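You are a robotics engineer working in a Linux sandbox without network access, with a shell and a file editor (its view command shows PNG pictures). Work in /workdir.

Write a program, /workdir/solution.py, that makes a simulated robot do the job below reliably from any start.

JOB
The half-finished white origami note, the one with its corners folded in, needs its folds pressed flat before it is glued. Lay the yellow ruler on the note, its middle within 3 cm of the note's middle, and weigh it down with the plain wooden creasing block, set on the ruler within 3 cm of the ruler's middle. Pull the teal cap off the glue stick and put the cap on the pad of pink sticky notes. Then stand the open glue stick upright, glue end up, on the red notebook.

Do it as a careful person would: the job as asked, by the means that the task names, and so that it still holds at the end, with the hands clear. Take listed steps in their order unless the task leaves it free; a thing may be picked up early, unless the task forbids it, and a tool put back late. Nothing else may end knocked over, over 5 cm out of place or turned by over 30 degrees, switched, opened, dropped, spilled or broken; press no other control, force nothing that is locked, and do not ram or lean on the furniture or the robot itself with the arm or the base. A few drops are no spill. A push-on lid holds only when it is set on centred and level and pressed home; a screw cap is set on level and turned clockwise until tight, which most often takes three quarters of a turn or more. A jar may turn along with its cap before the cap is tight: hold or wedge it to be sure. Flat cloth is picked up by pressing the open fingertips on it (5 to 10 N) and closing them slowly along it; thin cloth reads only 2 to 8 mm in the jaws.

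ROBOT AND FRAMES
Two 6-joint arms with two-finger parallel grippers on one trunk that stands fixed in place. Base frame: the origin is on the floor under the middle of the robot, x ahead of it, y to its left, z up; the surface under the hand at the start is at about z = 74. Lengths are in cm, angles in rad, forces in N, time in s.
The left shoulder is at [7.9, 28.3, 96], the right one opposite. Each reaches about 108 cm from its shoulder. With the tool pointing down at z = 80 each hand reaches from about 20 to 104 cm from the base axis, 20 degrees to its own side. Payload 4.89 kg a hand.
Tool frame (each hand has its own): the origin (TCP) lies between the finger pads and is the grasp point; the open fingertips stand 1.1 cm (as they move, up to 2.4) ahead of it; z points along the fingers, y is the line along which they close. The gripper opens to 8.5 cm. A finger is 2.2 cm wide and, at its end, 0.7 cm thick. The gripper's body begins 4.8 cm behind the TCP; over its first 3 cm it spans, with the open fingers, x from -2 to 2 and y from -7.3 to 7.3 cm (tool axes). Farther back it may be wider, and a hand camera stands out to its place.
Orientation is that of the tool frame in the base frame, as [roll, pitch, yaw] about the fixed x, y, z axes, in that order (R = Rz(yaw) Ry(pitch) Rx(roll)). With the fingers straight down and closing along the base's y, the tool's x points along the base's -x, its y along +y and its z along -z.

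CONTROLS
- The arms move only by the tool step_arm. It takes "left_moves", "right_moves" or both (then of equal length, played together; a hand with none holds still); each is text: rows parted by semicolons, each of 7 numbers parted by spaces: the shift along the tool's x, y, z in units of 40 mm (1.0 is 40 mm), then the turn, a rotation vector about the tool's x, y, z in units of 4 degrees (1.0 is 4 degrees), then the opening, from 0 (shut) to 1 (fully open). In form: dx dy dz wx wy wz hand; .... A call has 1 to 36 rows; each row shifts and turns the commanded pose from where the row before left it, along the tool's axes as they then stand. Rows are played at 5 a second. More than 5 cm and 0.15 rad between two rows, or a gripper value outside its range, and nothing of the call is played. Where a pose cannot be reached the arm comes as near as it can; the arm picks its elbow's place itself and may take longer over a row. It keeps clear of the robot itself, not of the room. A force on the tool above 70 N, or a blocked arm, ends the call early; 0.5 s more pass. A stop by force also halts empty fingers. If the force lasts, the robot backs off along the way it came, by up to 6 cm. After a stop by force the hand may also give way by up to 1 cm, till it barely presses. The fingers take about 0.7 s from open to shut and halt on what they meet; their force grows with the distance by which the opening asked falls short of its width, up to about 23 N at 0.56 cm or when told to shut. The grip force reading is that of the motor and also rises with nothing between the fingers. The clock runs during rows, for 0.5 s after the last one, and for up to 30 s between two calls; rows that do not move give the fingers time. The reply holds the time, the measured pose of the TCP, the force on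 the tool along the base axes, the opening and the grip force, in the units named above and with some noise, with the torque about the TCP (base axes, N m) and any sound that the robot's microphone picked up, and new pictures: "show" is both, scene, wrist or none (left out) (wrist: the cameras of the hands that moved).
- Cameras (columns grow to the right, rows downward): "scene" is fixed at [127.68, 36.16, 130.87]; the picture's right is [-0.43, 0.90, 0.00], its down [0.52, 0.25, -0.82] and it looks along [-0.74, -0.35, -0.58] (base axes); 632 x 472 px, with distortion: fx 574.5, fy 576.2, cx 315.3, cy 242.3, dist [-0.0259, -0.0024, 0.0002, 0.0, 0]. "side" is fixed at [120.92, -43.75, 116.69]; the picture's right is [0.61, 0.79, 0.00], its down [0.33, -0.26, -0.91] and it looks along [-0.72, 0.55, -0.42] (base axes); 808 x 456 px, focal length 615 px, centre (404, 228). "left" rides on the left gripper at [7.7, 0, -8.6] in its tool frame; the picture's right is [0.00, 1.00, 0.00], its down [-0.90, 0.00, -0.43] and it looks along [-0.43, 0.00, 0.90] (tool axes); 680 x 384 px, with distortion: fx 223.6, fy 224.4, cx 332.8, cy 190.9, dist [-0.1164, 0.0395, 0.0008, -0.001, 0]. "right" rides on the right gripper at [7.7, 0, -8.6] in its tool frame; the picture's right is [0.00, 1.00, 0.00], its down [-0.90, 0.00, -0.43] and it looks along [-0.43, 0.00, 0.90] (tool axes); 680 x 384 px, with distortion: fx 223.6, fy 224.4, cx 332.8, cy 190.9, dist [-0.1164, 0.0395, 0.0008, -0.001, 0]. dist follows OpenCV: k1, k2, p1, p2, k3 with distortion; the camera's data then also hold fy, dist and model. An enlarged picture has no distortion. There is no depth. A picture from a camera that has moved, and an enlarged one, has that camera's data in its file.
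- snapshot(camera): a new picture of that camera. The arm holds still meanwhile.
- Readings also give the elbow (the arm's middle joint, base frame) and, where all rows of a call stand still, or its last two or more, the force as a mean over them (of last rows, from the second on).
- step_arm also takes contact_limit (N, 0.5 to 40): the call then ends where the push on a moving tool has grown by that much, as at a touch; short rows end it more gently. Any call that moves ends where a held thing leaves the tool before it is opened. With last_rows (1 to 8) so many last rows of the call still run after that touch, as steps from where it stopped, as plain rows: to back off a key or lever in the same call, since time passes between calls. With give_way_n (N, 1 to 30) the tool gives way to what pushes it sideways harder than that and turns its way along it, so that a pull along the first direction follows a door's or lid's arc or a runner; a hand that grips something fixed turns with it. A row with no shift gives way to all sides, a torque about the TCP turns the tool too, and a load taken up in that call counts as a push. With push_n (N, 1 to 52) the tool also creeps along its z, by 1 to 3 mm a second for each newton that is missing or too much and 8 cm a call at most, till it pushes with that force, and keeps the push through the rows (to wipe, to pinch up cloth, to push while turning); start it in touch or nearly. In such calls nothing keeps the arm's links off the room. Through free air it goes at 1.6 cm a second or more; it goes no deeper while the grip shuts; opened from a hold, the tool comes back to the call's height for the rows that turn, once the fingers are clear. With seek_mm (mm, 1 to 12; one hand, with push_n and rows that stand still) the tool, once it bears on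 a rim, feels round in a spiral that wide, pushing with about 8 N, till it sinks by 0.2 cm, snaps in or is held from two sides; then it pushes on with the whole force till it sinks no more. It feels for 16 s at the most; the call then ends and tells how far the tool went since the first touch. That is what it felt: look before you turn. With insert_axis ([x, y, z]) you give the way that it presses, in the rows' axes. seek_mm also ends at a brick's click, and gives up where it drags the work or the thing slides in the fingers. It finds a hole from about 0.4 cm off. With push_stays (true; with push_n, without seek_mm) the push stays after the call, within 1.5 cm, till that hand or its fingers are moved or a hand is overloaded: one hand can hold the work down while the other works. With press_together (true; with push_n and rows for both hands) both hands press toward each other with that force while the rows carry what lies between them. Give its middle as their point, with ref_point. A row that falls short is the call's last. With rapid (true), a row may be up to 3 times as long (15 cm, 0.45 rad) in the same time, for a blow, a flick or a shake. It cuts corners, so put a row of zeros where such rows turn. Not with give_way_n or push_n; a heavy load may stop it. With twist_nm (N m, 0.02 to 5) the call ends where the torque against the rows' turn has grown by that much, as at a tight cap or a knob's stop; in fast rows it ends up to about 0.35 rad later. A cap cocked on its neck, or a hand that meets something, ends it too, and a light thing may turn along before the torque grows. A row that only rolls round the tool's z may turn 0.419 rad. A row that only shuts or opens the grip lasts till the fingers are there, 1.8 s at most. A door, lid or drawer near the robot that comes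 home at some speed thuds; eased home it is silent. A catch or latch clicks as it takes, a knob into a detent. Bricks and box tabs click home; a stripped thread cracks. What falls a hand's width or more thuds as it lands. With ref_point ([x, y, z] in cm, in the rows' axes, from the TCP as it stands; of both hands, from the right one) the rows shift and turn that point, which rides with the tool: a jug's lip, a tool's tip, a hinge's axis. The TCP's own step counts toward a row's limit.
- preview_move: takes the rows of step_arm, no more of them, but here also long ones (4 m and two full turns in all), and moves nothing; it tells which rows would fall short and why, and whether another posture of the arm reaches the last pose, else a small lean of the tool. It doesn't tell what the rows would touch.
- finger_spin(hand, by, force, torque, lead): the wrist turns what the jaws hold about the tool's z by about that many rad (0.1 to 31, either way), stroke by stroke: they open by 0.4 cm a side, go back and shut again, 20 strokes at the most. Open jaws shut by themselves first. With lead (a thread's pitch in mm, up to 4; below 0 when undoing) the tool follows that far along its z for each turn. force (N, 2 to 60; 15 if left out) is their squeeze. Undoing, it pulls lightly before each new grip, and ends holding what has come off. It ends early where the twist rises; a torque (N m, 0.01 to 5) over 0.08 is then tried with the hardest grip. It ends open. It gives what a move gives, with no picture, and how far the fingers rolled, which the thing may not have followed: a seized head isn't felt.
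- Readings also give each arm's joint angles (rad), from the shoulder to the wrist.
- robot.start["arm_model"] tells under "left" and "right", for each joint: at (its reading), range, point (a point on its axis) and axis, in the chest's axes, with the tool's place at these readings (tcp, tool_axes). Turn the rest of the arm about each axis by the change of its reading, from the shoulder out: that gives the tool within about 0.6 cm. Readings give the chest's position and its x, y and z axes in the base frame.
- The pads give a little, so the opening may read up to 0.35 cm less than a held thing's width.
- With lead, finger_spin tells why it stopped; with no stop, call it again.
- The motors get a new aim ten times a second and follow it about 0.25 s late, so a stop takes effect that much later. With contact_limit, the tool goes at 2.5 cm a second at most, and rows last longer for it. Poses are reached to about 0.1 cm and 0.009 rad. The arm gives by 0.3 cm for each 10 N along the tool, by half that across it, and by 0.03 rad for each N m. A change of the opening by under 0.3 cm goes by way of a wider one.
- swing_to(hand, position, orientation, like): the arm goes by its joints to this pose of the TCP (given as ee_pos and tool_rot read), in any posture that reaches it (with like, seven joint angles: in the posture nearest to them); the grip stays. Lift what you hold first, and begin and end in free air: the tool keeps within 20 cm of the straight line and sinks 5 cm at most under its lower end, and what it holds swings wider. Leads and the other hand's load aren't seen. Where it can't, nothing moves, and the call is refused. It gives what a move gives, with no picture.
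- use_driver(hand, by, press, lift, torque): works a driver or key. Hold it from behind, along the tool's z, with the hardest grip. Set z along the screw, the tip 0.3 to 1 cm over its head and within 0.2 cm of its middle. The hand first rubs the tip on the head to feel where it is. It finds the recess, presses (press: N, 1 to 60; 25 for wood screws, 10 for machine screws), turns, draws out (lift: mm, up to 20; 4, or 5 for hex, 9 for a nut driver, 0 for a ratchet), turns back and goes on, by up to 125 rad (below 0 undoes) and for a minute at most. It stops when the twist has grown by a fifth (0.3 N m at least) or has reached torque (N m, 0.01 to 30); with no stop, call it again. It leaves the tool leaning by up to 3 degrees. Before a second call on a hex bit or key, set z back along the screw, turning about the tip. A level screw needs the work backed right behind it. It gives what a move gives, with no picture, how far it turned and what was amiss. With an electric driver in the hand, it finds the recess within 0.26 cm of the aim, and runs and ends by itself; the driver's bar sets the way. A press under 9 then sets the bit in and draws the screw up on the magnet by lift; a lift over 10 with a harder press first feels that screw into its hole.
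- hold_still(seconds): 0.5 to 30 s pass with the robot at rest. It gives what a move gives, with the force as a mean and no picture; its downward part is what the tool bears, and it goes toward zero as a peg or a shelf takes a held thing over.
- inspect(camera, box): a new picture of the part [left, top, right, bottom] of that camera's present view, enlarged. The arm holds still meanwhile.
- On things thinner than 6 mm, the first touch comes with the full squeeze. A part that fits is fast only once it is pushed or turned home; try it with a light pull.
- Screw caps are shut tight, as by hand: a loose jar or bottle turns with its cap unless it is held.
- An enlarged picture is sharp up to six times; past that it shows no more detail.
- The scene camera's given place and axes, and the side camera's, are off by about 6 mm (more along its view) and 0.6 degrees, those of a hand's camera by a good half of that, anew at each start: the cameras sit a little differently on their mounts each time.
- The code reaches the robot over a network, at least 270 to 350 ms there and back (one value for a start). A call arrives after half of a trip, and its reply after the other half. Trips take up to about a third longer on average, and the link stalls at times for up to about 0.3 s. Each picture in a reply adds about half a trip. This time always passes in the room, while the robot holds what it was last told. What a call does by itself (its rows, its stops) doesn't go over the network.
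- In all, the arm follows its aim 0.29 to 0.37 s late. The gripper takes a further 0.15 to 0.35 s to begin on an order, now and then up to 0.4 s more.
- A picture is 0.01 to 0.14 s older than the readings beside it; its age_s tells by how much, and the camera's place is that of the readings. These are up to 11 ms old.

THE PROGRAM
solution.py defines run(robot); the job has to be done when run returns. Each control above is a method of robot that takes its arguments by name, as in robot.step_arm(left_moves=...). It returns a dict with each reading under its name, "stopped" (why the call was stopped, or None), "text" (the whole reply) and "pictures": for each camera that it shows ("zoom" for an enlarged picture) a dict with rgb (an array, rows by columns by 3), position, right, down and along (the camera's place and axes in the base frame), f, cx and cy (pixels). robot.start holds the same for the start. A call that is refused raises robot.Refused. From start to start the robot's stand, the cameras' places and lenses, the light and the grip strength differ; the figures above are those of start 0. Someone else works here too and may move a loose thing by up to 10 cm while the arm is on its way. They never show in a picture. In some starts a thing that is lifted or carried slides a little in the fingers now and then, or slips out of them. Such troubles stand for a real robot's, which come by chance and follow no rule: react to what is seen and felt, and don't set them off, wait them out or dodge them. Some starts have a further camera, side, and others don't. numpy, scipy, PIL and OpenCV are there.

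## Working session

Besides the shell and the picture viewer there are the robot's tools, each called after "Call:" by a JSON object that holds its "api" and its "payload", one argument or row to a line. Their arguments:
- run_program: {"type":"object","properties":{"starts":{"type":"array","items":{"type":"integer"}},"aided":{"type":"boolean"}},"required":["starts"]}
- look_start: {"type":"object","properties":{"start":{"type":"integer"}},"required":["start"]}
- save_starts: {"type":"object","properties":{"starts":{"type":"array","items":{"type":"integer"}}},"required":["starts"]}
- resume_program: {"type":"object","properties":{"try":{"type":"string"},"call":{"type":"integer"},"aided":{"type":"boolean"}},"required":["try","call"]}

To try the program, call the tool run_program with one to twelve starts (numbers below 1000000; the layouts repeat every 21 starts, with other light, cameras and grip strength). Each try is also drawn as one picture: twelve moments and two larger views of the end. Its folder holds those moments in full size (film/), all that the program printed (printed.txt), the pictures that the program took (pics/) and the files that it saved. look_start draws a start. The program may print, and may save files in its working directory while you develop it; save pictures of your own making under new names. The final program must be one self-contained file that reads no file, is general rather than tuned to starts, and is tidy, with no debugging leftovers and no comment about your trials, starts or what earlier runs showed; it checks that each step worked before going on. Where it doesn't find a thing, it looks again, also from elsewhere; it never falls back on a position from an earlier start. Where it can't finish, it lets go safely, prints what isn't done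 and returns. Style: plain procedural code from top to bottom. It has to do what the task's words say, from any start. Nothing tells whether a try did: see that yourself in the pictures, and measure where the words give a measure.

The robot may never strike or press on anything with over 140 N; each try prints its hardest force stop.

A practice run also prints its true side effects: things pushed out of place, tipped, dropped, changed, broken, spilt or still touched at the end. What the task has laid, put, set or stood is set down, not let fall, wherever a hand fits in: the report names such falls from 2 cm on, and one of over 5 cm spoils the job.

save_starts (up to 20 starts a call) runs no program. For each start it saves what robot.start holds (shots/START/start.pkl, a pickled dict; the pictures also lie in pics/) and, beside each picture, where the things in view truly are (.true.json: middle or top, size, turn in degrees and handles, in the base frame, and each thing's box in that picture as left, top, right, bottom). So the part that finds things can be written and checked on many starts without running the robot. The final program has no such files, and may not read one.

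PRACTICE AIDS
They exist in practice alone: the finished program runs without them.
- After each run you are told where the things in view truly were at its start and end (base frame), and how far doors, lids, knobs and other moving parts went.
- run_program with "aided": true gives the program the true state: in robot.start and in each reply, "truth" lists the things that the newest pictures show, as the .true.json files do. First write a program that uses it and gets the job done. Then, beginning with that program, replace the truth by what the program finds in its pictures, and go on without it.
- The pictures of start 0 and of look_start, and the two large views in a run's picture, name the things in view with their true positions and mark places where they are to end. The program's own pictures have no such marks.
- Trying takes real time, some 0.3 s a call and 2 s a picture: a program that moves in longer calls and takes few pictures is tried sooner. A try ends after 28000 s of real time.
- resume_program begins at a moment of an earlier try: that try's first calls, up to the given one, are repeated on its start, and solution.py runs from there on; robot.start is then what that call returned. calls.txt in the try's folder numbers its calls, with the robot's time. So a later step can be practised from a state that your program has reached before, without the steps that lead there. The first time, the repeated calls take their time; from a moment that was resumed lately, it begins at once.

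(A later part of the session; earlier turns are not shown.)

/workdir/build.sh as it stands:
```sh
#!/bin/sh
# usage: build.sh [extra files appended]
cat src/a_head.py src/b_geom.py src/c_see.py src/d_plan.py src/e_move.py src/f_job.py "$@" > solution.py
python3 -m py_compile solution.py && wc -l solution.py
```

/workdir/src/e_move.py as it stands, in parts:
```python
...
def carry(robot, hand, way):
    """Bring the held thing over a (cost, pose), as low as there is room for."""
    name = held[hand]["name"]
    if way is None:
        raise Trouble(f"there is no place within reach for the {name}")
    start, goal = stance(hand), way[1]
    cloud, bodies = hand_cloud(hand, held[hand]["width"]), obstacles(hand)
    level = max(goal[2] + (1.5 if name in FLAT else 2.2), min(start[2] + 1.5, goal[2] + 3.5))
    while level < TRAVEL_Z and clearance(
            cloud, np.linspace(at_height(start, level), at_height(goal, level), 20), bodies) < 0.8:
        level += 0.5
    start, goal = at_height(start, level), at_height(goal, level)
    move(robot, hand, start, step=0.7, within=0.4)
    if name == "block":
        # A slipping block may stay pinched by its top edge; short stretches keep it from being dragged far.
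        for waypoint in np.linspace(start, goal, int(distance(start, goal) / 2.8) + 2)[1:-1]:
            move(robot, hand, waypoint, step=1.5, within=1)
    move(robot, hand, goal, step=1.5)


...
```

```bash
cd /workdir && cat src/a_head.py && cat src/d_plan.py && cat dev/logger.py dev/resume.py && ls runs | tail -8
```

```text
"""Weigh the folded note down with ruler and block, uncap the glue stick, put cap and stick away.

Lengths are in cm and angles in degrees, in the robot's base frame. A thing's place is a dict with
xy, yaw, z (height of its underside) and, for round things, lying; for the ruler, slope.
A hand's pose is an array of x, y, z, yaw and tilt (see tool_axes).
"""
import itertools

import cv2
import numpy as np
from scipy.optimize import minimize
from scipy.spatial import ConvexHull
from scipy.spatial.transform import Rotation

DESK_Z = 74.0
DESK_MIDDLE = np.array([75.0, 0.0])
TRAVEL_Z = 95.0
FULL_OPENING = 8.5
FAR_LOOK, CLOSE_LOOK = 15, 9  # how far short of a grip the hand stops to look
UP = np.array([0.0, 0.0, 1.0])
HANDS = ("left", "right")


def rectangle(length, width):
    return np.array([[-1, -1], [1, -1], [1, 1], [-1, 1]]) * [length / 2, width / 2]


NOTE_OUTLINE = np.array([[-14, -6.6], [14, -6.6], [14, -1], [3.3, 9.6], [-3.3, 9.6], [-14, -1]])
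FLAP_HEIGHT = 2.1

# Flat things: outline about the middle, height, colour, and the turn after which they look the same.
FLAT = {
    "note": dict(outline=NOTE_OUTLINE, height=0.2, colour="white", period=360),
    "notebook": dict(outline=rectangle(21.0, 15.5), height=1.3, colour="red", period=180),
    "pad": dict(outline=rectangle(7.6, 7.6), height=1.0, colour="pink", period=90),
    "ruler": dict(outline=rectangle(31.2, 3.4), height=0.35, colour="yellow", period=180),
    "block": dict(outline=rectangle(8.3, 3.1), height=2.3, colour="wood", period=180),
}

# Round things: sections (from, to, radius, colour) along the axis, starting at the foot.
RADIUS = 1.25
ROUND = {
    "capped stick": [(0, 1.0, 1.2, "teal"), (1.0, 6.6, RADIUS, "pale"), (6.6, 9.7, RADIUS, "teal")],
    "open stick": [(0, 1.0, 1.2, "teal"), (1.0, 6.6, RADIUS, "pale"), (6.6, 9.0, 1.0, "pale")],
    "cap": [(0, 3.1, RADIUS, "teal")],
}

# Colours: ranges of hue (-90 to 270), saturation and value. A second range is the colour in glare.
ANY = (-999, 999)
COLOURS = {
    "yellow": [((41, 70), (0.36, 2), (0.12, 2)), ((47, 70), (0.17, 2), (0.85, 2))],
    "wood": [((28, 42), (0.2, 0.66), (0.12, 2)), ((30, 46), (0.13, 0.4), (0.85, 2))],
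    "white": [(ANY, (-1, 0.14), (0.5, 2))],
    "pink": [((-80, -2), (0.04, 0.42), (0.3, 2)), (ANY, (-1, 0.13), (0.97, 2))],
    "red": [((-18, 9.5), (0.16, 2), (0.06, 2))],
    "teal": [((160, 205), (0.16, 2), (0.03, 2))],
    "pale": [(ANY, (-1, 0.48), (0.1, 2))],
}
FLOOR_TINT = np.array([1.015, 1.005, 0.98], np.float32)

STICKS = ("capped stick", "open stick")
CAP_GRIP_HEIGHT = 8.6

# Poses of the hands: out of the other one's way, and for looking over the desk.
PARKED = {"left": (60, 52, 102, 0, 0), "right": (60, -45, 102, 0, 0)}
VIEWPOINTS = [
    {"left": (74, 26, 102, 0, 0), "right": (80, -12, 102, 0, 0)},
    {"left": (62, 36, 100, -25, 5), "right": (64, -14, 100, 25, 5)},
    {"left": (86, 18, 98, -15, 10), "right": (86, -24, 98, 15, 10)},
]
EASY_YAW = {"left": -35, "right": 20}

now = {}  # the robot's latest readings
opening = {}  # the opening last asked of each gripper
places = {}  # where each thing was last seen, in the order of their laying down
desk_marks = []  # points known to be on the desk: the corners of the flat things as they were first seen
held = {}  # what each hand holds, and how
taken_up = set()  # things that were taken up and have not been set down since
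let_go_at = {}  # where each thing last left the fingers
aims = {}  # the pose at which each hand is about to take hold
failed_grips = []  # poses at which taking hold didn't work
gains = {}  # white balance of each camera
mount_error = {}  # how far each hand camera sits from its stated place, in tool axes
picture_shift = {}  # how far the fixed camera's picture lies from where its stated pose puts it, in pixels


class Trouble(Exception):
    """A step didn't go as planned."""


# ---------------------------------------------------------------- planning

def reachable(hand, pose, spare=0.7):
    """Whether the arm gets to this pose, and `spare` farther out."""
    model = now["arm_model"][hand]
    joints, goal = np.array(model["at"], float), pose[:3] + spare * heading(EASY_YAW[hand])
    for _ in range(80):
        tcp, axes, points, spins = arm_chain(hand, joints)
        miss = np.append(goal - tcp, 30 * Rotation.from_matrix(tool_axes(*pose[3:]) @ axes.T).as_rotvec())
        if np.linalg.norm(miss) < 0.1:
            return abs(pose[3]) < 170
        slopes = np.vstack([np.cross(spins, tcp - points).T, 30 * spins.T]) * (np.ptp(model["range"], axis=1) > 0)
        change = np.linalg.solve(slopes.T @ slopes + np.eye(len(joints)), slopes.T @ miss)
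        joints = np.clip(joints + change * 0.3 / max(0.3, np.abs(change).max()), *np.transpose(model["range"]))
    return False


def hand_cloud(hand, width):
    """Points all over the hand and what it holds, in tool axes."""
    parts = gripper_parts(width) + wrist_parts() + held.get(hand, {}).get("parts", [])
    points = np.vstack([np.linspace(a, b, int(np.linalg.norm(a - b)) + 2)
                        for part in parts for a, b in itertools.combinations(part, 2)])
    return points[np.unique(np.round(points / 0.5), axis=0, return_index=True)[1]]


def obstacles(hand, ignore=()):
    """Face planes of the things on the desk and of the other hand, but for those named in `ignore`."""
    other = other_hand(hand)
    parts = gripper_parts(now[other + "_grip_width"]) + wrist_parts() + held.get(other, {}).get("parts", [])
    bodies = [in_base(stance(other), part) for part in parts if other not in ignore]
    flaps_up = "ruler" in taken_up or distance(places["ruler"]["xy"], places["note"]["xy"]) > 3
    for name in set(places) - set(ignore) - {thing["name"] for thing in held.values()}:
        body = np.vstack([points for points, _ in body_parts(name, places[name])])
        bodies.append(np.vstack([body, body + FLAP_HEIGHT * UP]) if name == "note" and flaps_up else body)
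    return [ConvexHull(body).equations for body in bodies]


def clearance(cloud, poses, bodies):
    """Least distance of the cloud from the bodies over these poses."""
    points = np.vstack([in_base(pose, cloud) for pose in poses])
    return min((points @ planes[:, :3].T + planes[:, 3]).max(1).min() for planes in bodies)


def best_way(hand, ways, width, ignore=()):
    """Of (cost, pose) pairs, the cheapest within reach, counting lack of room as a cost; or None."""
    cloud, bodies = hand_cloud(hand, width), obstacles(hand, ignore)
    best = None
    for cost, pose in sorted(ways, key=lambda way: way[0]):
        if best and cost >= best[0]:
            break
        cost += 8 * max(0, 0.7 - clearance(cloud, [backed(pose, length) for length in (0, 2, 5, 8)], bodies))
        if (not best or cost < best[0]) and reachable(hand, pose):
            best = cost, pose
    return best


def jaw_for(name):
    """How wide the fingers open to go round a thing."""
    return 5.0 if places[name].get("lying") else {"ruler": 5.6, "block": 6.0}.get(name, 7.0)


def cap_grip(foot, left_yaw):
    """The right hand's pose on the cap of a standing stick, facing the left hand that holds the stick."""
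    return pose_for(foot + CAP_GRIP_HEIGHT * UP, left_yaw + 180, 38, 1.2 * UP)


def best_grip(hand, name):
    """The best (cost, pose) at which this hand can close on a thing, or None."""
    place = places[name]
    base, along = at(place["xy"], place["z"]), heading(place["yaw"])
    lengthwise = (place["yaw"], place["yaw"] + 180)
    # Each way: cost, point on the thing, yaw, tilt, and how far ahead of the TCP that point lies.
    if name == "ruler":
        slant = np.degrees(np.arctan(place["slope"]))
        ways = [(abs(shift) / 3, base + shift * (along + place["slope"] * UP), yaw, tilt, 2.3)
                for shift in np.linspace(-12, 12, 17) for yaw, tilt in zip(lengthwise, (slant, -slant))]
    elif name == "block":
        ways = [(tilt / 10 + abs(shift), base + shift * along + (0.35 + tilt / 55) * UP, yaw, tilt, 2.3)
                for shift in (0, -1.5, 1.5, -2.8, 2.8) for tilt in (0, 20, 35) for yaw in lengthwise]
    elif not place["lying"] and name == "capped stick" and hand == "left":
        ways = [(abs(yaw + 90) / 30 if reachable("right", cap_grip(base, yaw), spare=2) else 5,
                 base + 2.5 * UP, yaw, 45, 1.15) for yaw in range(-120, 31, 15)]
    elif not place["lying"]:
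        height, tilt = (2.0, 38) if name == "cap" else (2.5, 45)
        ways = [(0, base + height * UP, EASY_YAW[hand] + turn, tilt, 1.15) for turn in range(-90, 91, 15)]
    elif name == "cap":
        ways = [(turn % 180 / 90, base + RADIUS * UP, place["yaw"] + turn, 38, 1.8) for turn in range(0, 360, 90)]
    else:
        point = foot_and_axis(name, place)[0] + 3.5 * along
        ways = [(0, point, place["yaw"], -45, 1.92)]
        ways += [(6 + tilt / 20, point + (tilt - 45) / 70 * UP, yaw, tilt, 1.92)
                 for tilt in (0, 25, 45) for yaw in lengthwise]
    ways = [(cost + abs(wrap(yaw) - EASY_YAW[hand]) / 100, pose_for(point, yaw, tilt, depth * UP))
            for cost, point, yaw, tilt, depth in ways]
    ways = [(cost + sum(2 for failed in failed_grips if np.abs(failed - pose).max() < 3), pose) for cost, pose in ways]
    return best_way(hand, ways, jaw_for(name), ignore=[name, "note", other_hand(hand)])


def handiest(name, favourite=None):
    """The hand with the better reach and room to take a thing; a favourite yields only to a far better one."""
    costs = {hand: (best_grip(hand, name) or [np.inf])[0] for hand in HANDS}
    return min(HANDS, key=lambda hand: costs[hand] - (6 if hand == favourite else 0))


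def ways_onto(hand, target):
    """Poses, with their costs, at which the held thing stands on a flat thing."""
    thing, place = held[hand], places[target]
    top = at(place["xy"], place["z"] + FLAT[target]["height"])
    if thing["name"] in FLAT:
        yaws = [wrap(place["yaw"] - thing["turn"] + half) for half in (0, 180)]
        ways = [(abs(yaw - stance(hand)[3]) / 40, top, yaw) for yaw in yaws]
    else:
        room = FLAT[target]["outline"][:, 1].max() - 2
        ways = [(shift, top - shift * heading(EASY_YAW[hand]), EASY_YAW[hand] + turn)
                for shift in (0, room / 2, room) for turn in range(-90, 91, 15)]
    return [(cost + abs(wrap(yaw) - EASY_YAW[hand]) / 100, pose_for(point, yaw, thing["tilt"], thing["base"]))
            for cost, point, yaw in ways]


def ways_onto_desk(hand, yaws, near=None):
    """Poses, with their costs, at which the held thing stands on bare desk in reach of both hands."""
    thing = held[hand]
    near = places[thing["name"]]["xy"] if near is None else near
    area = cv2.convexHull(np.vstack(desk_marks))[:, 0]
    ways = []
    for spot in itertools.product(*[np.arange(float(low), high, 2) for low, high in zip(area.min(0), area.max(0))]):
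        room = -max(depth_inside(name, spot) for name in FLAT if name != thing["name"])
        if room > 3 and cv2.pointPolygonTest(area, spot, False) > 0 \
                and all(reachable(either, np.append(at(spot, 85), [0, 0]), spare=1) for either in HANDS):
            cost = distance(spot, near) / 10 + max(0, 7 - room) / 2
            ways += [(cost + abs(wrap(yaw) - stance(hand)[3]) / 200,
                      pose_for(at(spot, DESK_Z), yaw, thing["tilt"], thing["base"])) for yaw in yaws]
    return ways


# ---- development logging (not part of the final program)
import pickle, copy, time, traceback
np.set_printoptions(precision=2, suppress=True, linewidth=200)
LOG = open("log.txt", "w")
TRUE = {}
TNAME = {'ruler': 'ruler', 'note': 'folded note', 'block': 'creasing block', 'pad': 'sticky notes', 'notebook': 'notebook',
         'capped stick': 'glue stick', 'open stick': 'glue stick', 'cap': 'glue stick cap'}
CALLS = [0]
def log(*a):
    LOG.write(" ".join(map(str, a)) + "\n"); LOG.flush()
_print = print
def print(*a):
    log("PRINT", *a); _print("[%d]" % CALLS[0], *a)
class Proxy:
    def __init__(self, robot):
        self.r = robot; self.start = robot.start; self.Refused = robot.Refused
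    def step_arm(self, **k):
        r = self.r.step_arm(**k); CALLS[0] += 1
        if "show" in k:
            TRUE.clear(); TRUE.update({t["name"]: t for t in r.get("truth", [])})
        hs = [h for h in HANDS if h + "_moves" in k]
        keep = dict(now); now.update(r)
        log("  %d t%.1f" % (CALLS[0], r["time"]), *["%s%d %s w%.2f F%s" % (h[0].upper(), k[h + "_moves"].count(";") + 1, stance(h), r[h + "_grip_width"], r[h + "_force"]) for h in hs],
            k.get("show", ""), k.get("contact_limit", ""), (r["stopped"] or "")[:70], *[l for l in r["text"].split("\n") if "sound" in l or "short" in l or "heard" in l])
        if "show" in k:
            pickle.dump(dict(now={a: b for a, b in now.items() if a != "text"}, places=places, held=held, gains=gains, mount_error=mount_error),
                        open("look%03d.pkl" % CALLS[0], "wb"))
        now.clear(); now.update(keep)
        return r
    def __getattr__(self, n):
        return getattr(self.r, n)
_detect = detect
def detect(views, name, near=None):
    t0 = time.process_time(); p = _detect(views, name, near); t = TRUE.get(TNAME[name])
    tr = ""
    if t:
        c = np.array(t["centre"], float)
        if name == "note" and "corners" in t:
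            k = np.array(t["corners"]); c[:2] += .53 * heading(bearing(k[1] - k[0]) + 90)[:2]
        tr = "TRUE %s yaw %s tilt %s" % (c, t.get("yaw"), t.get("tilt")) + (" err %.2f" % distance(c, p["xy"]) if p else "")
    log("DET", CALLS[0], name, "near" if near else "glob", p and "%s z%.1f yaw %.0f %s %s s%.2f b%.2f" % (p["xy"], p["z"], p["yaw"], "LYING" if p.get("lying") else "", p["camera"], p["score"], p["backing"]), tr, "%.1fs" % (time.process_time() - t0))
    return p
def _wrap(n):
    f = globals()[n]
    def g(*a, **k):
        log("CALL", n, *[x for x in a[1:]]); return f(*a, **k)
    globals()[n] = g
for _n in ("take", "carry", "lower", "release", "survey", "pull_cap", "stand_stick_up", "let_go"):
    _wrap(_n)
_run = run
def run(robot):
    try:
        _run(Proxy(robot))
    except Exception:
        log(traceback.format_exc()); raise


# ---- development: give a resumed start fresh pictures, and the desk area of the real start
_run2, _survey2 = run, survey
def survey(robot):
    first = not desk_marks
    _survey2(robot)
    if first:
        desk_marks.append(footprint("ruler", dict(xy=np.array([65.5, 18.9]), yaw=90)))
def run(robot):
    robot.start.update(robot.step_arm(left_moves="0 0 0 0 0 0 1; 0 0 0 0 0 0 1; 0 0 0 0 0 0 1", right_moves="0 0 0 0 0 0 1; 0 0 0 0 0 0 1; 0 0 0 0 0 0 1", show="both"))
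    del STEPS[2:]
    _run2(robot)
021_start59
021_start60
021_start61
021_start62
021_start63
022_start55
023_start55
024_start55
```

```bash
cd /workdir && ls runs/024_start55 && cat runs/024_start55/printed.txt | cut -c1-260 | head -60
```

```text
calls.txt
film
film.png
log.txt
look001.pkl
look002.pkl
look007.pkl
look009.pkl
look011.pkl
look023.pkl
look028.pkl
look030.pkl
look032.pkl
look041.pkl
look048.pkl
pics
printed.txt
solution.py
[17] Trouble: the block slipped from the fingers
[48] All done.
```

```bash
cd /workdir && cat runs/024_start55/log.txt | grep -v "^DET" | cut -c1-200 | head -70; echo; grep -h "block" runs/024_start55/log.txt | grep DET | cut -c1-200
```

```text
  1 t114.2 L1 [ 73.93  26.03 102.02   0.02  -0.  ] w8.52 F[-1.1, 0.4, -0.4] R1 [ 79.97 -11.99 101.96  -0.21   0.  ] w8.52 F[0.0, 0.1, 0.5] both  
CALL survey
  2 t116.7 L1 [ 73.93  26.03 102.02   0.02  -0.  ] w8.52 F[0.1, -1.0, 0.3] R1 [ 79.97 -11.99 101.95  -0.21   0.  ] w8.52 F[0.0, 0.0, -0.1] both  
CALL take right block
  3 t149.6 L8 [ 60.03  52.11 101.97  -0.02   0.11] w8.52 F[-0.4, -1.1, -0.6]   
  4 t151.5 R2 [ 79.96 -11.95 101.96  -0.21   0.  ] w6.04 F[-0.5, -0.1, 0.3]   
  5 t155.4 R15 [79.96  1.82 94.95 89.3  -0.23] w6.04 F[-0.5, 0.1, -0.7]   
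  6 t156.7 R1 [79.95  1.99 91.71 89.7   0.  ] w6.04 F[-1.3, 0.5, -0.3]   
  7 t157.8 R1 [79.95  1.99 91.7  89.7   0.11] w6.04 F[0.6, 0.2, 0.4] both  
  8 t160.2 R2 [80.35  2.09 85.75 89.7  -0.17] w6.04 F[0.0, 0.6, -0.1]   
  9 t161.3 R1 [80.35  2.09 85.72 89.7  -0.17] w6.04 F[0.3, 0.0, 0.4] both  
  10 t167.0 R10 [80.22  2.16 76.5  90.22  0.17] w6.04 F[1.1, 0.2, 0.4]  5 
  11 t168.1 R1 [80.22  2.16 76.52 90.22  0.29] w6.04 F[0.0, 0.1, 0.1] both  
  12 t171.6 R6 [80.22  2.18 76.58 90.22  0.34] w3.30 F[0.5, 0.4, 2.1]   
CALL carry right (np.float64(1.7620441025296425), array([ 81.24, -22.28,  77.13, 120.5 ,   0.  ]))
  13 t173.2 R3 [80.22  2.18 78.55 90.22  0.23] w3.28 F[0.5, 0.9, -0.8]   
  14 t174.5 R2 [80.26 -0.49 78.71 93.77  0.4 ] w3.28 F[-0.1, -0.6, 0.2]   
  15 t175.8 R2 [80.41 -3.29 78.56 96.81  0.17] w3.28 F[0.0, 0.3, -0.5]   
  16 t177.1 R2 [ 80.55  -5.96  78.61 100.42   0.29] w3.08 F[0.6, -0.4, -0.4]   
  17 t178.6 R2 [ 80.65  -8.26  78.82 103.     0.4 ] w0.02 F[0.1, 0.2, 0.2]   stopped in row 2 (right hand): the force on the tool passed its limit 
PRINT Trouble: the block slipped from the fingers
CALL let_go
CALL release left
  18 t180.1 R3 [ 80.66  -8.25  78.85 103.     0.4 ] w0.02 F[0.4, 0.8, 0.0]   
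CALL release right
  19 t182.6 R8 [ 80.64  -8.25  87.76 103.     0.4 ] w0.02 F[0.5, 0.9, -0.6]   
CALL survey
  20 t184.5 R2 [ 80.61  -8.24  95.01 102.99   0.4 ] w8.50 F[0.7, -0.2, -0.2]   
  21 t189.0 R18 [ 80.11 -12.01 101.99   0.03  -0.11] w8.50 F[1.1, 0.4, 0.3]   
  22 t192.4 L8 [ 74.02  26.16 102.15   0.03   0.  ] w8.52 F[0.5, 1.0, 0.5]   
  23 t194.3 L1 [ 74.05  26.06 102.13   0.03   0.  ] w8.52 F[-0.4, -0.7, -0.5] R1 [ 80.1  -11.99 101.99   0.21  -0.11] w8.50 F[0.7, 0.4, 0.6] both  
CALL take right block
  24 t210.3 L8 [ 59.96  51.9  101.79  -0.03   0.11] w8.52 F[0.1, -0.2, 0.5]   
  25 t212.0 R2 [ 80.11 -12.02 101.98   0.21  -0.11] w6.01 F[-0.3, 0.2, 0.1]   
  26 t216.3 R17 [80.74 -6.81 95.07 99.9  -0.23] w6.01 F[0.6, 0.2, 0.1]   
  27 t217.4 R1 [ 80.71  -6.75  91.75 100.3    0.29] w6.01 F[0.2, -1.0, -0.6]   
  28 t218.5 R1 [ 80.71  -6.77  91.72 100.3    0.29] w6.01 F[0.3, -0.5, -0.2] both  
  29 t221.0 R2 [ 81.14  -6.57  85.58 100.93  -0.  ] w6.01 F[-0.3, 0.2, 0.1]   
  30 t222.1 R1 [ 81.14  -6.6   85.58 100.82  -0.  ] w6.01 F[1.2, 1.4, 1.2] both  
  31 t227.8 R9 [ 81.14  -6.58  76.62 100.82  -0.  ] w6.01 F[0.3, -0.6, 0.3]  5 
  32 t228.8 R1 [ 81.14  -6.58  76.65 100.82  -0.  ] w6.01 F[0.3, 0.8, 0.4] both  
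  33 t233.7 R6 [ 81.13  -6.59  76.73 100.3    0.11] w3.29 F[0.8, -0.4, 2.0]   
CALL carry right (np.float64(1.536295017209652), array([ 81.14, -22.47,  77.28, 121.25,   0.  ]))
  34 t235.3 R3 [ 81.14  -6.58  78.59 100.3   -0.  ] w3.22 F[0.6, 0.3, -1.2]   
  35 t236.8 R2 [ 81.19  -9.24  78.84 104.08   0.11] w3.22 F[-0.1, -0.6, -0.5]   
  36 t238.1 R2 [ 81.1  -11.92  78.77 107.06   0.11] w3.22 F[0.3, -1.4, -0.4]   
  37 t239.4 R2 [ 81.2  -14.55  78.86 110.79  -0.11] w3.22 F[-0.3, -0.2, 0.1]   
  38 t240.7 R2 [ 81.14 -17.1   78.78 114.39   0.4 ] w3.22 F[0.2, 0.1, -0.7]   
  39 t242.0 R2 [ 81.12 -19.85  78.81 117.6   -0.4 ] w3.22 F[-0.1, -0.5, -1.1]   
  40 t243.3 R2 [ 81.15 -22.5   78.71 121.5    0.23] w3.22 F[-0.2, -0.6, -0.2]   
  41 t244.4 R1 [ 81.15 -22.49  78.69 121.5    0.23] w3.22 F[-0.1, -0.8, 0.5] both  
CALL lower right
  42 t250.4 R36 [ 81.16 -22.42  77.11 121.5    0.11] w3.22 F[0.9, 0.4, 1.6]  3 stopped in row 10 (right hand): the force on the tool changed by as mu
CALL release right
  43 t252.9 R4 [ 81.15 -22.42  77.12 121.5    0.11] w5.26 F[-1.2, -0.5, -0.4]   
  44 t255.4 R8 [ 81.07 -22.48  86.14 121.5    0.11] w5.26 F[0.2, 0.2, 0.1]   
CALL survey
  45 t256.9 R3 [ 81.05 -22.38  94.97 121.5    0.11] w8.48 F[0.1, -0.3, -0.2]   
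  46 t262.0 R21 [ 80.09 -12.1  101.92  -0.21  -0.11] w8.48 F[0.6, 0.2, 0.0]   
  47 t264.6 L8 [ 74.09  25.92 102.08  -0.09  -0.  ] w8.52 F[0.2, -0.3, -0.2]   
  48 t265.8 L1 [ 74.07  25.96 102.1   -0.02  -0.  ] w8.52 F[0.5, 0.4, 0.4] R1 [ 80.12 -12.05 101.9   -0.09  -0.11] w8.48 F[-0.8, -0.1, -0.8] both  
PRINT All done.

DET 2 block glob [79.96  1.91] z74.0 yaw 89  right s0.68 b1.20 TRUE [80.   2.  75.2] yaw -90.0 tilt 0 err 0.10 2.4s
DET 2 block near [80.74  1.14] z74.0 yaw 90  scene s0.55 b0.28 TRUE [80.   2.  75.2] yaw -90.0 tilt 0 err 1.14 0.2s
DET 7 block near [80.3   2.08] z74.0 yaw 90  right s0.77 b0.85 TRUE [80.   2.  75.2] yaw -90.0 tilt 0 err 0.31 0.5s
DET 9 block near [80.24  2.2 ] z74.0 yaw 90  right s0.80 b0.86 TRUE [80.   2.  75.2] yaw -90.0 tilt 0 err 0.31 0.6s
DET 23 block near [80.71 -6.79] z74.0 yaw 100  right s0.80 b1.31 TRUE [80.9 -6.6 75.2] yaw -79.0 tilt 1 err 0.27 0.6s
DET 28 block near [81.15 -6.6 ] z74.0 yaw 100  right s0.84 b0.94 TRUE [80.9 -6.6 75.2] yaw -79.0 tilt 1 err 0.25 0.6s
DET 30 block near [81.13 -6.63] z74.0 yaw 101  right s0.86 b0.94 TRUE [80.9 -6.6 75.2] yaw -79.0 tilt 1 err 0.23 0.6s
DET 48 block near [ 81.01 -22.25] z74.5 yaw 121  right s0.77 b1.46 TRUE [ 81.1 -22.4  75.6] yaw -58.0 tilt 0 err 0.17 0.6s
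```

```bash
cd /workdir && cp solution.py dev/final_v3.py && sed -i 's/level = max(goal\[2\] + (1.5 if name in FLAT else 2.2), min/level = max(goal[2] + (1.5 if name == "ruler" else 2.2), min/' src/e_move.py && grep -n "level = max" src/e_move.py && ./build.sh dev/logger.py dev/resume.py
```

```text
161:    level = max(goal[2] + (1.5 if name == "ruler" else 2.2), min(start[2] + 1.5, goal[2] + 3.5))
1210 solution.py
```

Call:
{"api": "resume_program", "payload": {
  "try": "021_start55",
  "call": 29,
  "aided": true
}}

```text
start 55: the program ran to its end; ended at 211 s after 31 calls; force stops 0; side effects: none; picture: runs/025_start55/film.png
truly, at the start (base frame, cm): ruler middle [65.5, 18.9, 74.1], turned -90.0 degrees; folded note middle [82.1, -22.0, 74.4]; creasing block middle [80.0, 2.0, 75.2], turned -90.0 degrees; glue stick middle [93.0, 0.0, 78.5], turned -90.0 degrees; notebook middle [87.0, 18.0, 74.6], turned -90.0 degrees; origami square middle [70.5, 57.0, 74.0]; origami square middle [88.0, 58.5, 74.0]; glue stick cap middle [93.0, 0.0, 82.2], turned -90.0 degrees
truly, at the end (base frame, cm): ruler middle [81.7, -22.1, 74.2], turned -60.0 degrees; folded note middle [82.0, -22.0, 74.1]; creasing block middle [81.4, -22.4, 75.6], turned -60.0 degrees; glue stick middle [93.0, 0.0, 78.5], turned -90.0 degrees; notebook middle [87.0, 18.0, 74.6], turned -90.0 degrees; glue stick cap middle [93.0, 0.0, 82.2], turned -90.0 degrees; sticky notes middle [100.0, -13.0, 74.5], turned -90.0 degrees; pencil middle [107.9, -36.1, 82.7], turned -89.0 degrees; origami square middle [70.5, 57.0, 74.0]; colored pencil middle [107.9, -36.9, 82.6], turned -90.0 degrees; hole punch lever middle [109.8, 30.0, 79.5], turned to -0.0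 degrees (shut 0.0, open 27.0); colored pencil middle [107.9, -37.7, 82.7], turned -91.0 degrees; pencil pot middle [106.0, -36.9, 78.8], turned -90.0 degrees; hole punch middle [108.7, 29.9, 76.2], turned -84.0 degrees
truly, parts that move: hole punch lever turns from 0 (shut) to 27 (open) degrees: -0 at the start, -0 to -0 on the way, -0 at the end
[30] All done.
```

```bash
cd /workdir && cat runs/025_start55/log.txt | grep -v "^DET" | cut -c1-150 | sed -n 12,32p; grep -l "block slipped" runs/*/printed.txt; for s in 52 54 59 62; do echo == $s; cat runs/021_start$s/printed.txt; done
```

```text
  10 t166.7 R10 [80.2   2.09 76.54 90.1   0.  ] w6.04 F[0.0, 0.8, 0.1]  5 
  11 t167.8 R1 [80.19  2.09 76.54 90.1   0.  ] w6.04 F[0.9, 0.4, -0.4] both  
  12 t171.8 R6 [80.17  2.09 76.62 89.99 -0.  ] w3.32 F[0.2, 0.6, 2.0]   
CALL carry right (np.float64(1.7666169551482527), array([ 81.28, -22.36,  77.17, 120.47,   0.  ]))
  13 t173.7 R4 [80.16  2.1  79.31 89.99 -0.  ] w3.26 F[0.4, 0.0, -0.3]   
  14 t175.0 R2 [80.28 -0.66 79.43 93.2  -0.11] w3.26 F[-0.7, -0.2, -0.4]   
  15 t176.3 R2 [80.42 -3.25 79.25 96.81  0.11] w3.26 F[0.5, -0.4, -0.4]   
  16 t177.6 R2 [ 80.55  -6.1   79.37 100.02  -0.  ] w3.26 F[0.0, 0.4, -1.1]   
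  17 t178.9 R2 [ 80.63  -8.79  79.31 103.57   0.29] w3.26 F[-0.3, -0.2, -0.7]   
  18 t180.2 R2 [ 80.82 -11.46  79.48 106.78  -0.23] w3.26 F[0.1, -0.7, -0.2]   
  19 t181.5 R2 [ 80.93 -14.3   79.38 110.39  -0.23] w3.26 F[0.6, 0.5, -0.8]   
  20 t183.7 R2 [ 81.04 -16.91  79.3  113.71   0.23] w3.26 F[-0.4, 0.6, 0.2]   
  21 t185.8 R2 [ 81.15 -19.66  79.38 117.32   0.17] w3.26 F[-0.6, -0.4, -0.8]   
  22 t187.1 R2 [ 81.26 -22.28  79.43 120.41  -0.  ] w3.26 F[0.2, -0.2, -0.2]   
  23 t188.2 R1 [ 81.27 -22.27  79.4  120.3   -0.29] w3.26 F[0.0, 0.6, -0.7] both  
CALL lower right
  24 t194.5 R36 [ 81.33 -22.29  76.96 120.3   -0.17] w3.28 F[-0.9, -0.5, 2.1]  3 stopped in row 13 (right hand): the force on the tool changed by as m
CALL release right
  25 t197.2 R4 [ 81.32 -22.3   76.94 120.3   -0.17] w5.26 F[0.1, 0.4, 0.5]   
  26 t199.7 R8 [ 81.26 -22.3   85.85 120.3   -0.17] w5.26 F[0.3, 0.1, -0.1]   
CALL survey
runs/005_start14/printed.txt
runs/006_start6/printed.txt
runs/007_start14/printed.txt
runs/018_start50/printed.txt
runs/021_start52/printed.txt
runs/021_start55/printed.txt
runs/021_start59/printed.txt
runs/024_start55/printed.txt
== 52
Trouble: the block slipped from the fingers
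All done.
== 54
Trouble: the ruler slipped from the fingers
Trouble: the fingers missed the block
All done.
== 59
Trouble: the block slipped from the fingers
All done.
== 62
Trouble: the ruler slipped from the fingers
All done.
```

```bash
cd /workdir && ./build.sh dev/logger.py
```

```text
1197 solution.py
```

Call:
{"api": "run_program", "payload": {
  "starts": [50,52,55,59],
  "aided": true
}}

```text
start 50: the program ran to its end; ended at 522 s after 152 calls; force stops 0; side effects: none; picture: runs/026_start50/film.png
truly, at the start (base frame, cm): ruler middle [65.5, 23.9, 74.1], turned -90.0 degrees; folded note middle [82.1, -17.0, 74.4]; creasing block middle [80.0, 7.0, 75.2], turned -90.0 degrees; glue stick middle [93.0, 5.0, 78.5], turned -90.0 degrees; notebook middle [87.0, 23.0, 74.6], turned -90.0 degrees; glue stick cap middle [93.0, 5.0, 82.2], turned -90.0 degrees; origami square middle [70.5, 62.0, 74.0]
truly, at the end (base frame, cm): ruler middle [81.9, -17.5, 74.2], turned -59.0 degrees; folded note middle [82.1, -17.0, 74.1]; creasing block middle [81.3, -17.1, 75.6], turned -59.0 degrees; glue stick middle [86.8, 23.3, 79.8], turned -119.0 degrees; notebook middle [87.0, 23.0, 74.6], turned -90.0 degrees; glue stick cap middle [100.1, -7.7, 76.5], turned 170.0 degrees; sticky notes middle [100.0, -8.0, 74.5], turned -90.0 degrees; pencil middle [107.9, -31.1, 82.7], turned -89.0 degrees; colored pencil middle [107.9, -31.9, 82.6], turned -90.0 degrees; colored pencil middle [107.9, -32.7, 82.7], turned -91.0 degrees; pencil pot middle [106.0, -31.9, 78.8], turned -90.0 degrees; hole punch lever middle [109.8, 35.0, 79.5], turned to -0.0 degrees (shut 0.0, open 27.0)
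truly, parts that move: hole punch lever turns from 0 (shut) to 27 (open) degrees: -0 at the start, -0 to -0 on the way, -0 at the end; crayon case lid turns from 0 (shut) to 115 (open) degrees: -0 at the start, -0 to -0 on the way, -0 at the end; embosser lever turns from 0 (shut) to 18 (open) degrees: -0 at the start, -0 to -0 on the way, -0 at the end; pencil sharpener crank turns from 0 (shut) to 360 (open) degrees: 0 at the start, 0 to 0 on the way, 0 at the end
[22] Trouble: the ruler slipped from the fingers
[152] All done.

start 52: the program ran to its end; ended at 563 s after 163 calls; force stops 0; side effects: none; picture: runs/026_start52/film.png
truly, at the start (base frame, cm): ruler middle [65.5, 18.9, 74.1], turned -90.0 degrees; folded note middle [82.1, -22.0, 74.4]; creasing block middle [80.0, 2.0, 75.2], turned -90.0 degrees; glue stick middle [93.0, 0.0, 78.5], turned -90.0 degrees; notebook middle [87.0, 18.0, 74.6], turned -90.0 degrees; origami square middle [70.5, 57.0, 74.0]
truly, at the end (base frame, cm): ruler middle [82.0, -22.9, 74.2], turned -60.0 degrees; folded note middle [82.1, -22.0, 74.1]; creasing block middle [81.7, -23.4, 75.6], turned -60.0 degrees; glue stick middle [87.3, 16.6, 79.8], turned -111.0 degrees; notebook middle [87.0, 18.0, 74.6], turned -90.0 degrees; glue stick cap middle [99.9, -13.4, 76.5], turned 170.0 degrees; sticky notes middle [100.0, -13.0, 74.5], turned -90.0 degrees; pencil middle [107.9, -36.1, 82.7], turned -89.0 degrees; origami square middle [70.5, 57.0, 74.0]; colored pencil middle [107.9, -36.9, 82.6], turned -90.0 degrees; hole punch lever middle [109.8, 30.0, 79.5], turned to -0.0 degrees (shut 0.0, open 27.0); colored pencil middle [107.9, -37.7, 82.7], turned -91.0 degrees; pencil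 pot middle [106.0, -36.9, 78.8], turned -90.0 degrees
truly, parts that move: hole punch lever turns from 0 (shut) to 27 (open) degrees: -0 at the start, -0 to -0 on the way, -0 at the end; crayon case lid turns from 0 (shut) to 115 (open) degrees: -0 at the start, -0 to -0 on the way, -0 at the end; embosser lever turns from 0 (shut) to 18 (open) degrees: -0 at the start, -0 to -0 on the way, -0 at the end; pencil sharpener crank turns from 0 (shut) to 360 (open) degrees: 0 at the start, 0 to 0 on the way, 0 at the end
[16] Trouble: the ruler has been moved
[35] Trouble: the ruler slipped from the fingers
[163] All done.

start 55: the program ran to its end; ended at 437 s after 130 calls; force stops 0; side effects: none; picture: runs/026_start55/film.png
truly, at the start (base frame, cm): ruler middle [65.5, 18.9, 74.1], turned -90.0 degrees; folded note middle [82.1, -22.0, 74.4]; creasing block middle [80.0, 2.0, 75.2], turned -90.0 degrees; glue stick middle [93.0, 0.0, 78.5], turned -90.0 degrees; notebook middle [87.0, 18.0, 74.6], turned -90.0 degrees; origami square middle [70.5, 57.0, 74.0]; origami square middle [88.0, 58.5, 74.0]; glue stick cap middle [93.0, 0.0, 82.2], turned -90.0 degrees
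truly, at the end (base frame, cm): ruler middle [81.6, -22.1, 74.2], turned -60.0 degrees; folded note middle [82.0, -22.0, 74.1]; creasing block middle [81.1, -22.1, 75.6], turned -60.0 degrees; glue stick middle [86.7, 17.9, 79.8], turned -125.0 degrees; notebook middle [87.0, 18.0, 74.6], turned -90.0 degrees; glue stick cap middle [99.8, -13.3, 76.5], turned 164.0 degrees; sticky notes middle [100.0, -13.0, 74.5], turned -90.0 degrees; pencil middle [107.9, -36.1, 82.7], turned -89.0 degrees; origami square middle [70.5, 57.0, 74.0]; hole punch lever middle [109.8, 30.0, 79.5], turned to -0.0 degrees (shut 0.0, open 27.0); colored pencil middle [107.9, -37.7, 82.7], turned -91.0 degrees; pencil pot middle [106.0, -36.9, 78.8], turned -90.0 degrees; hole punch middle [108.7, 29.9, 76.2], turned -84.0 degrees
truly, parts that move: hole punch lever turns from 0 (shut) to 27 (open) degrees: -0 at the start, -0 to -0 on the way, -0 at the end; embosser lever turns from 0 (shut) to 18 (open) degrees: -0 at the start, -0 to -0 on the way, -0 at the end; crayon case lid turns from 0 (shut) to 115 (open) degrees: -0 at the start, -0 to -0 on the way, -0 at the end; pencil sharpener crank turns from 0 (shut) to 360 (open) degrees: 0 at the start, 0 to 0 on the way, 0 at the end
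[130] All done.

start 59: the program ran to its end; ended at 1882 s after 587 calls; force stops 1, the hardest at 70 N; side effects: ruler is still touched; picture: runs/026_start59/film.png
truly, at the start (base frame, cm): ruler middle [65.5, 18.9, 74.1], turned -90.0 degrees; folded note middle [82.1, -22.0, 74.4]; creasing block middle [80.0, 2.0, 75.2], turned -90.0 degrees; glue stick middle [93.0, 0.0, 78.5], turned -90.0 degrees; notebook middle [87.0, 18.0, 74.6], turned -90.0 degrees; glue stick cap middle [93.0, 0.0, 82.2], turned -90.0 degrees; sticky notes middle [100.0, -13.0, 74.5], turned -90.0 degrees
truly, at the end (base frame, cm): ruler middle [80.5, -8.7, 101.1], turned 0.0 degrees; folded note middle [82.9, -22.5, 74.3]; creasing block middle [80.0, 2.0, 75.2], turned -90.0 degrees; glue stick middle [93.0, 0.0, 78.5], turned -90.0 degrees; notebook middle [87.0, 18.0, 74.6], turned -90.0 degrees; glue stick cap middle [93.0, 0.0, 82.2], turned -90.0 degrees; sticky notes middle [100.0, -13.0, 74.5], turned -90.0 degrees; origami square middle [70.5, 57.0, 74.0]; pencil middle [107.9, -36.1, 82.7], turned -89.0 degrees; hole punch lever middle [109.8, 30.0, 79.5], turned to -0.0 degrees (shut 0.0, open 27.0); colored pencil middle [107.9, -37.7, 82.7], turned -91.0 degrees; pencil pot middle [106.0, -36.9, 78.8], turned -90.0 degrees; origami square middle [88.0, 58.5, 74.0]; hole punch middle [108.7, 29.9, 76.2], turned -84.0 degrees
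truly, parts that move: hole punch lever turns from 0 (shut) to 27 (open) degrees: -0 at the start, -0 to -0 on the way, -0 at the end; pencil sharpener crank turns from 0 (shut) to 360 (open) degrees: 0 at the start, 0 to 0 on the way, 0 at the end; embosser lever turns from 0 (shut) to 18 (open) degrees: -0 at the start, -0 to -0 on the way, -0 at the end; shavings drawer slides from 0 (shut) to 50 (open) mm: 0 at the start, 0 to 0 on the way, 0 at the end
[16] Trouble: the ruler has been moved
[44] Trouble: the ruler slipped from the fingers
[65] Trouble: the right arm was stopped: stopped in row 5 (right hand): the force on the tool passed its limit at 70 N (the readings are from after the stop); the commanded pose is now the measured one
[89] Trouble: the ruler is out of reach
[99] Trouble: no steady sight of the ruler
[118] Trouble: no steady sight of the ruler
[130] Trouble: no steady sight of the ruler
[153] Trouble: no steady sight of the ruler
[173] Trouble: no steady sight of the ruler
[184] Trouble: no steady sight of the ruler
[222] Trouble: no steady sight of the ruler
[243] Trouble: no steady sight of the ruler
[262] Trouble: no steady sight of the ruler
[299] Trouble: no steady sight of the ruler
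[318] Trouble: no steady sight of the ruler
[354] Trouble: no steady sight of the ruler
[376] Trouble: no steady sight of the ruler
[414] Trouble: no steady sight of the ruler
[433] Trouble: no steady sight of the ruler
[470] Trouble: no steady sight of the ruler
[507] Trouble: no steady sight of the ruler
[534] Trouble: no steady sight of the ruler
[570] Trouble: no steady sight of the ruler
[583] Trouble: no steady sight of the ruler
[587] Not done: the ruler is not on the note; the block is not on the ruler; the cap is not on the pad; the open stick is not on the notebook
```

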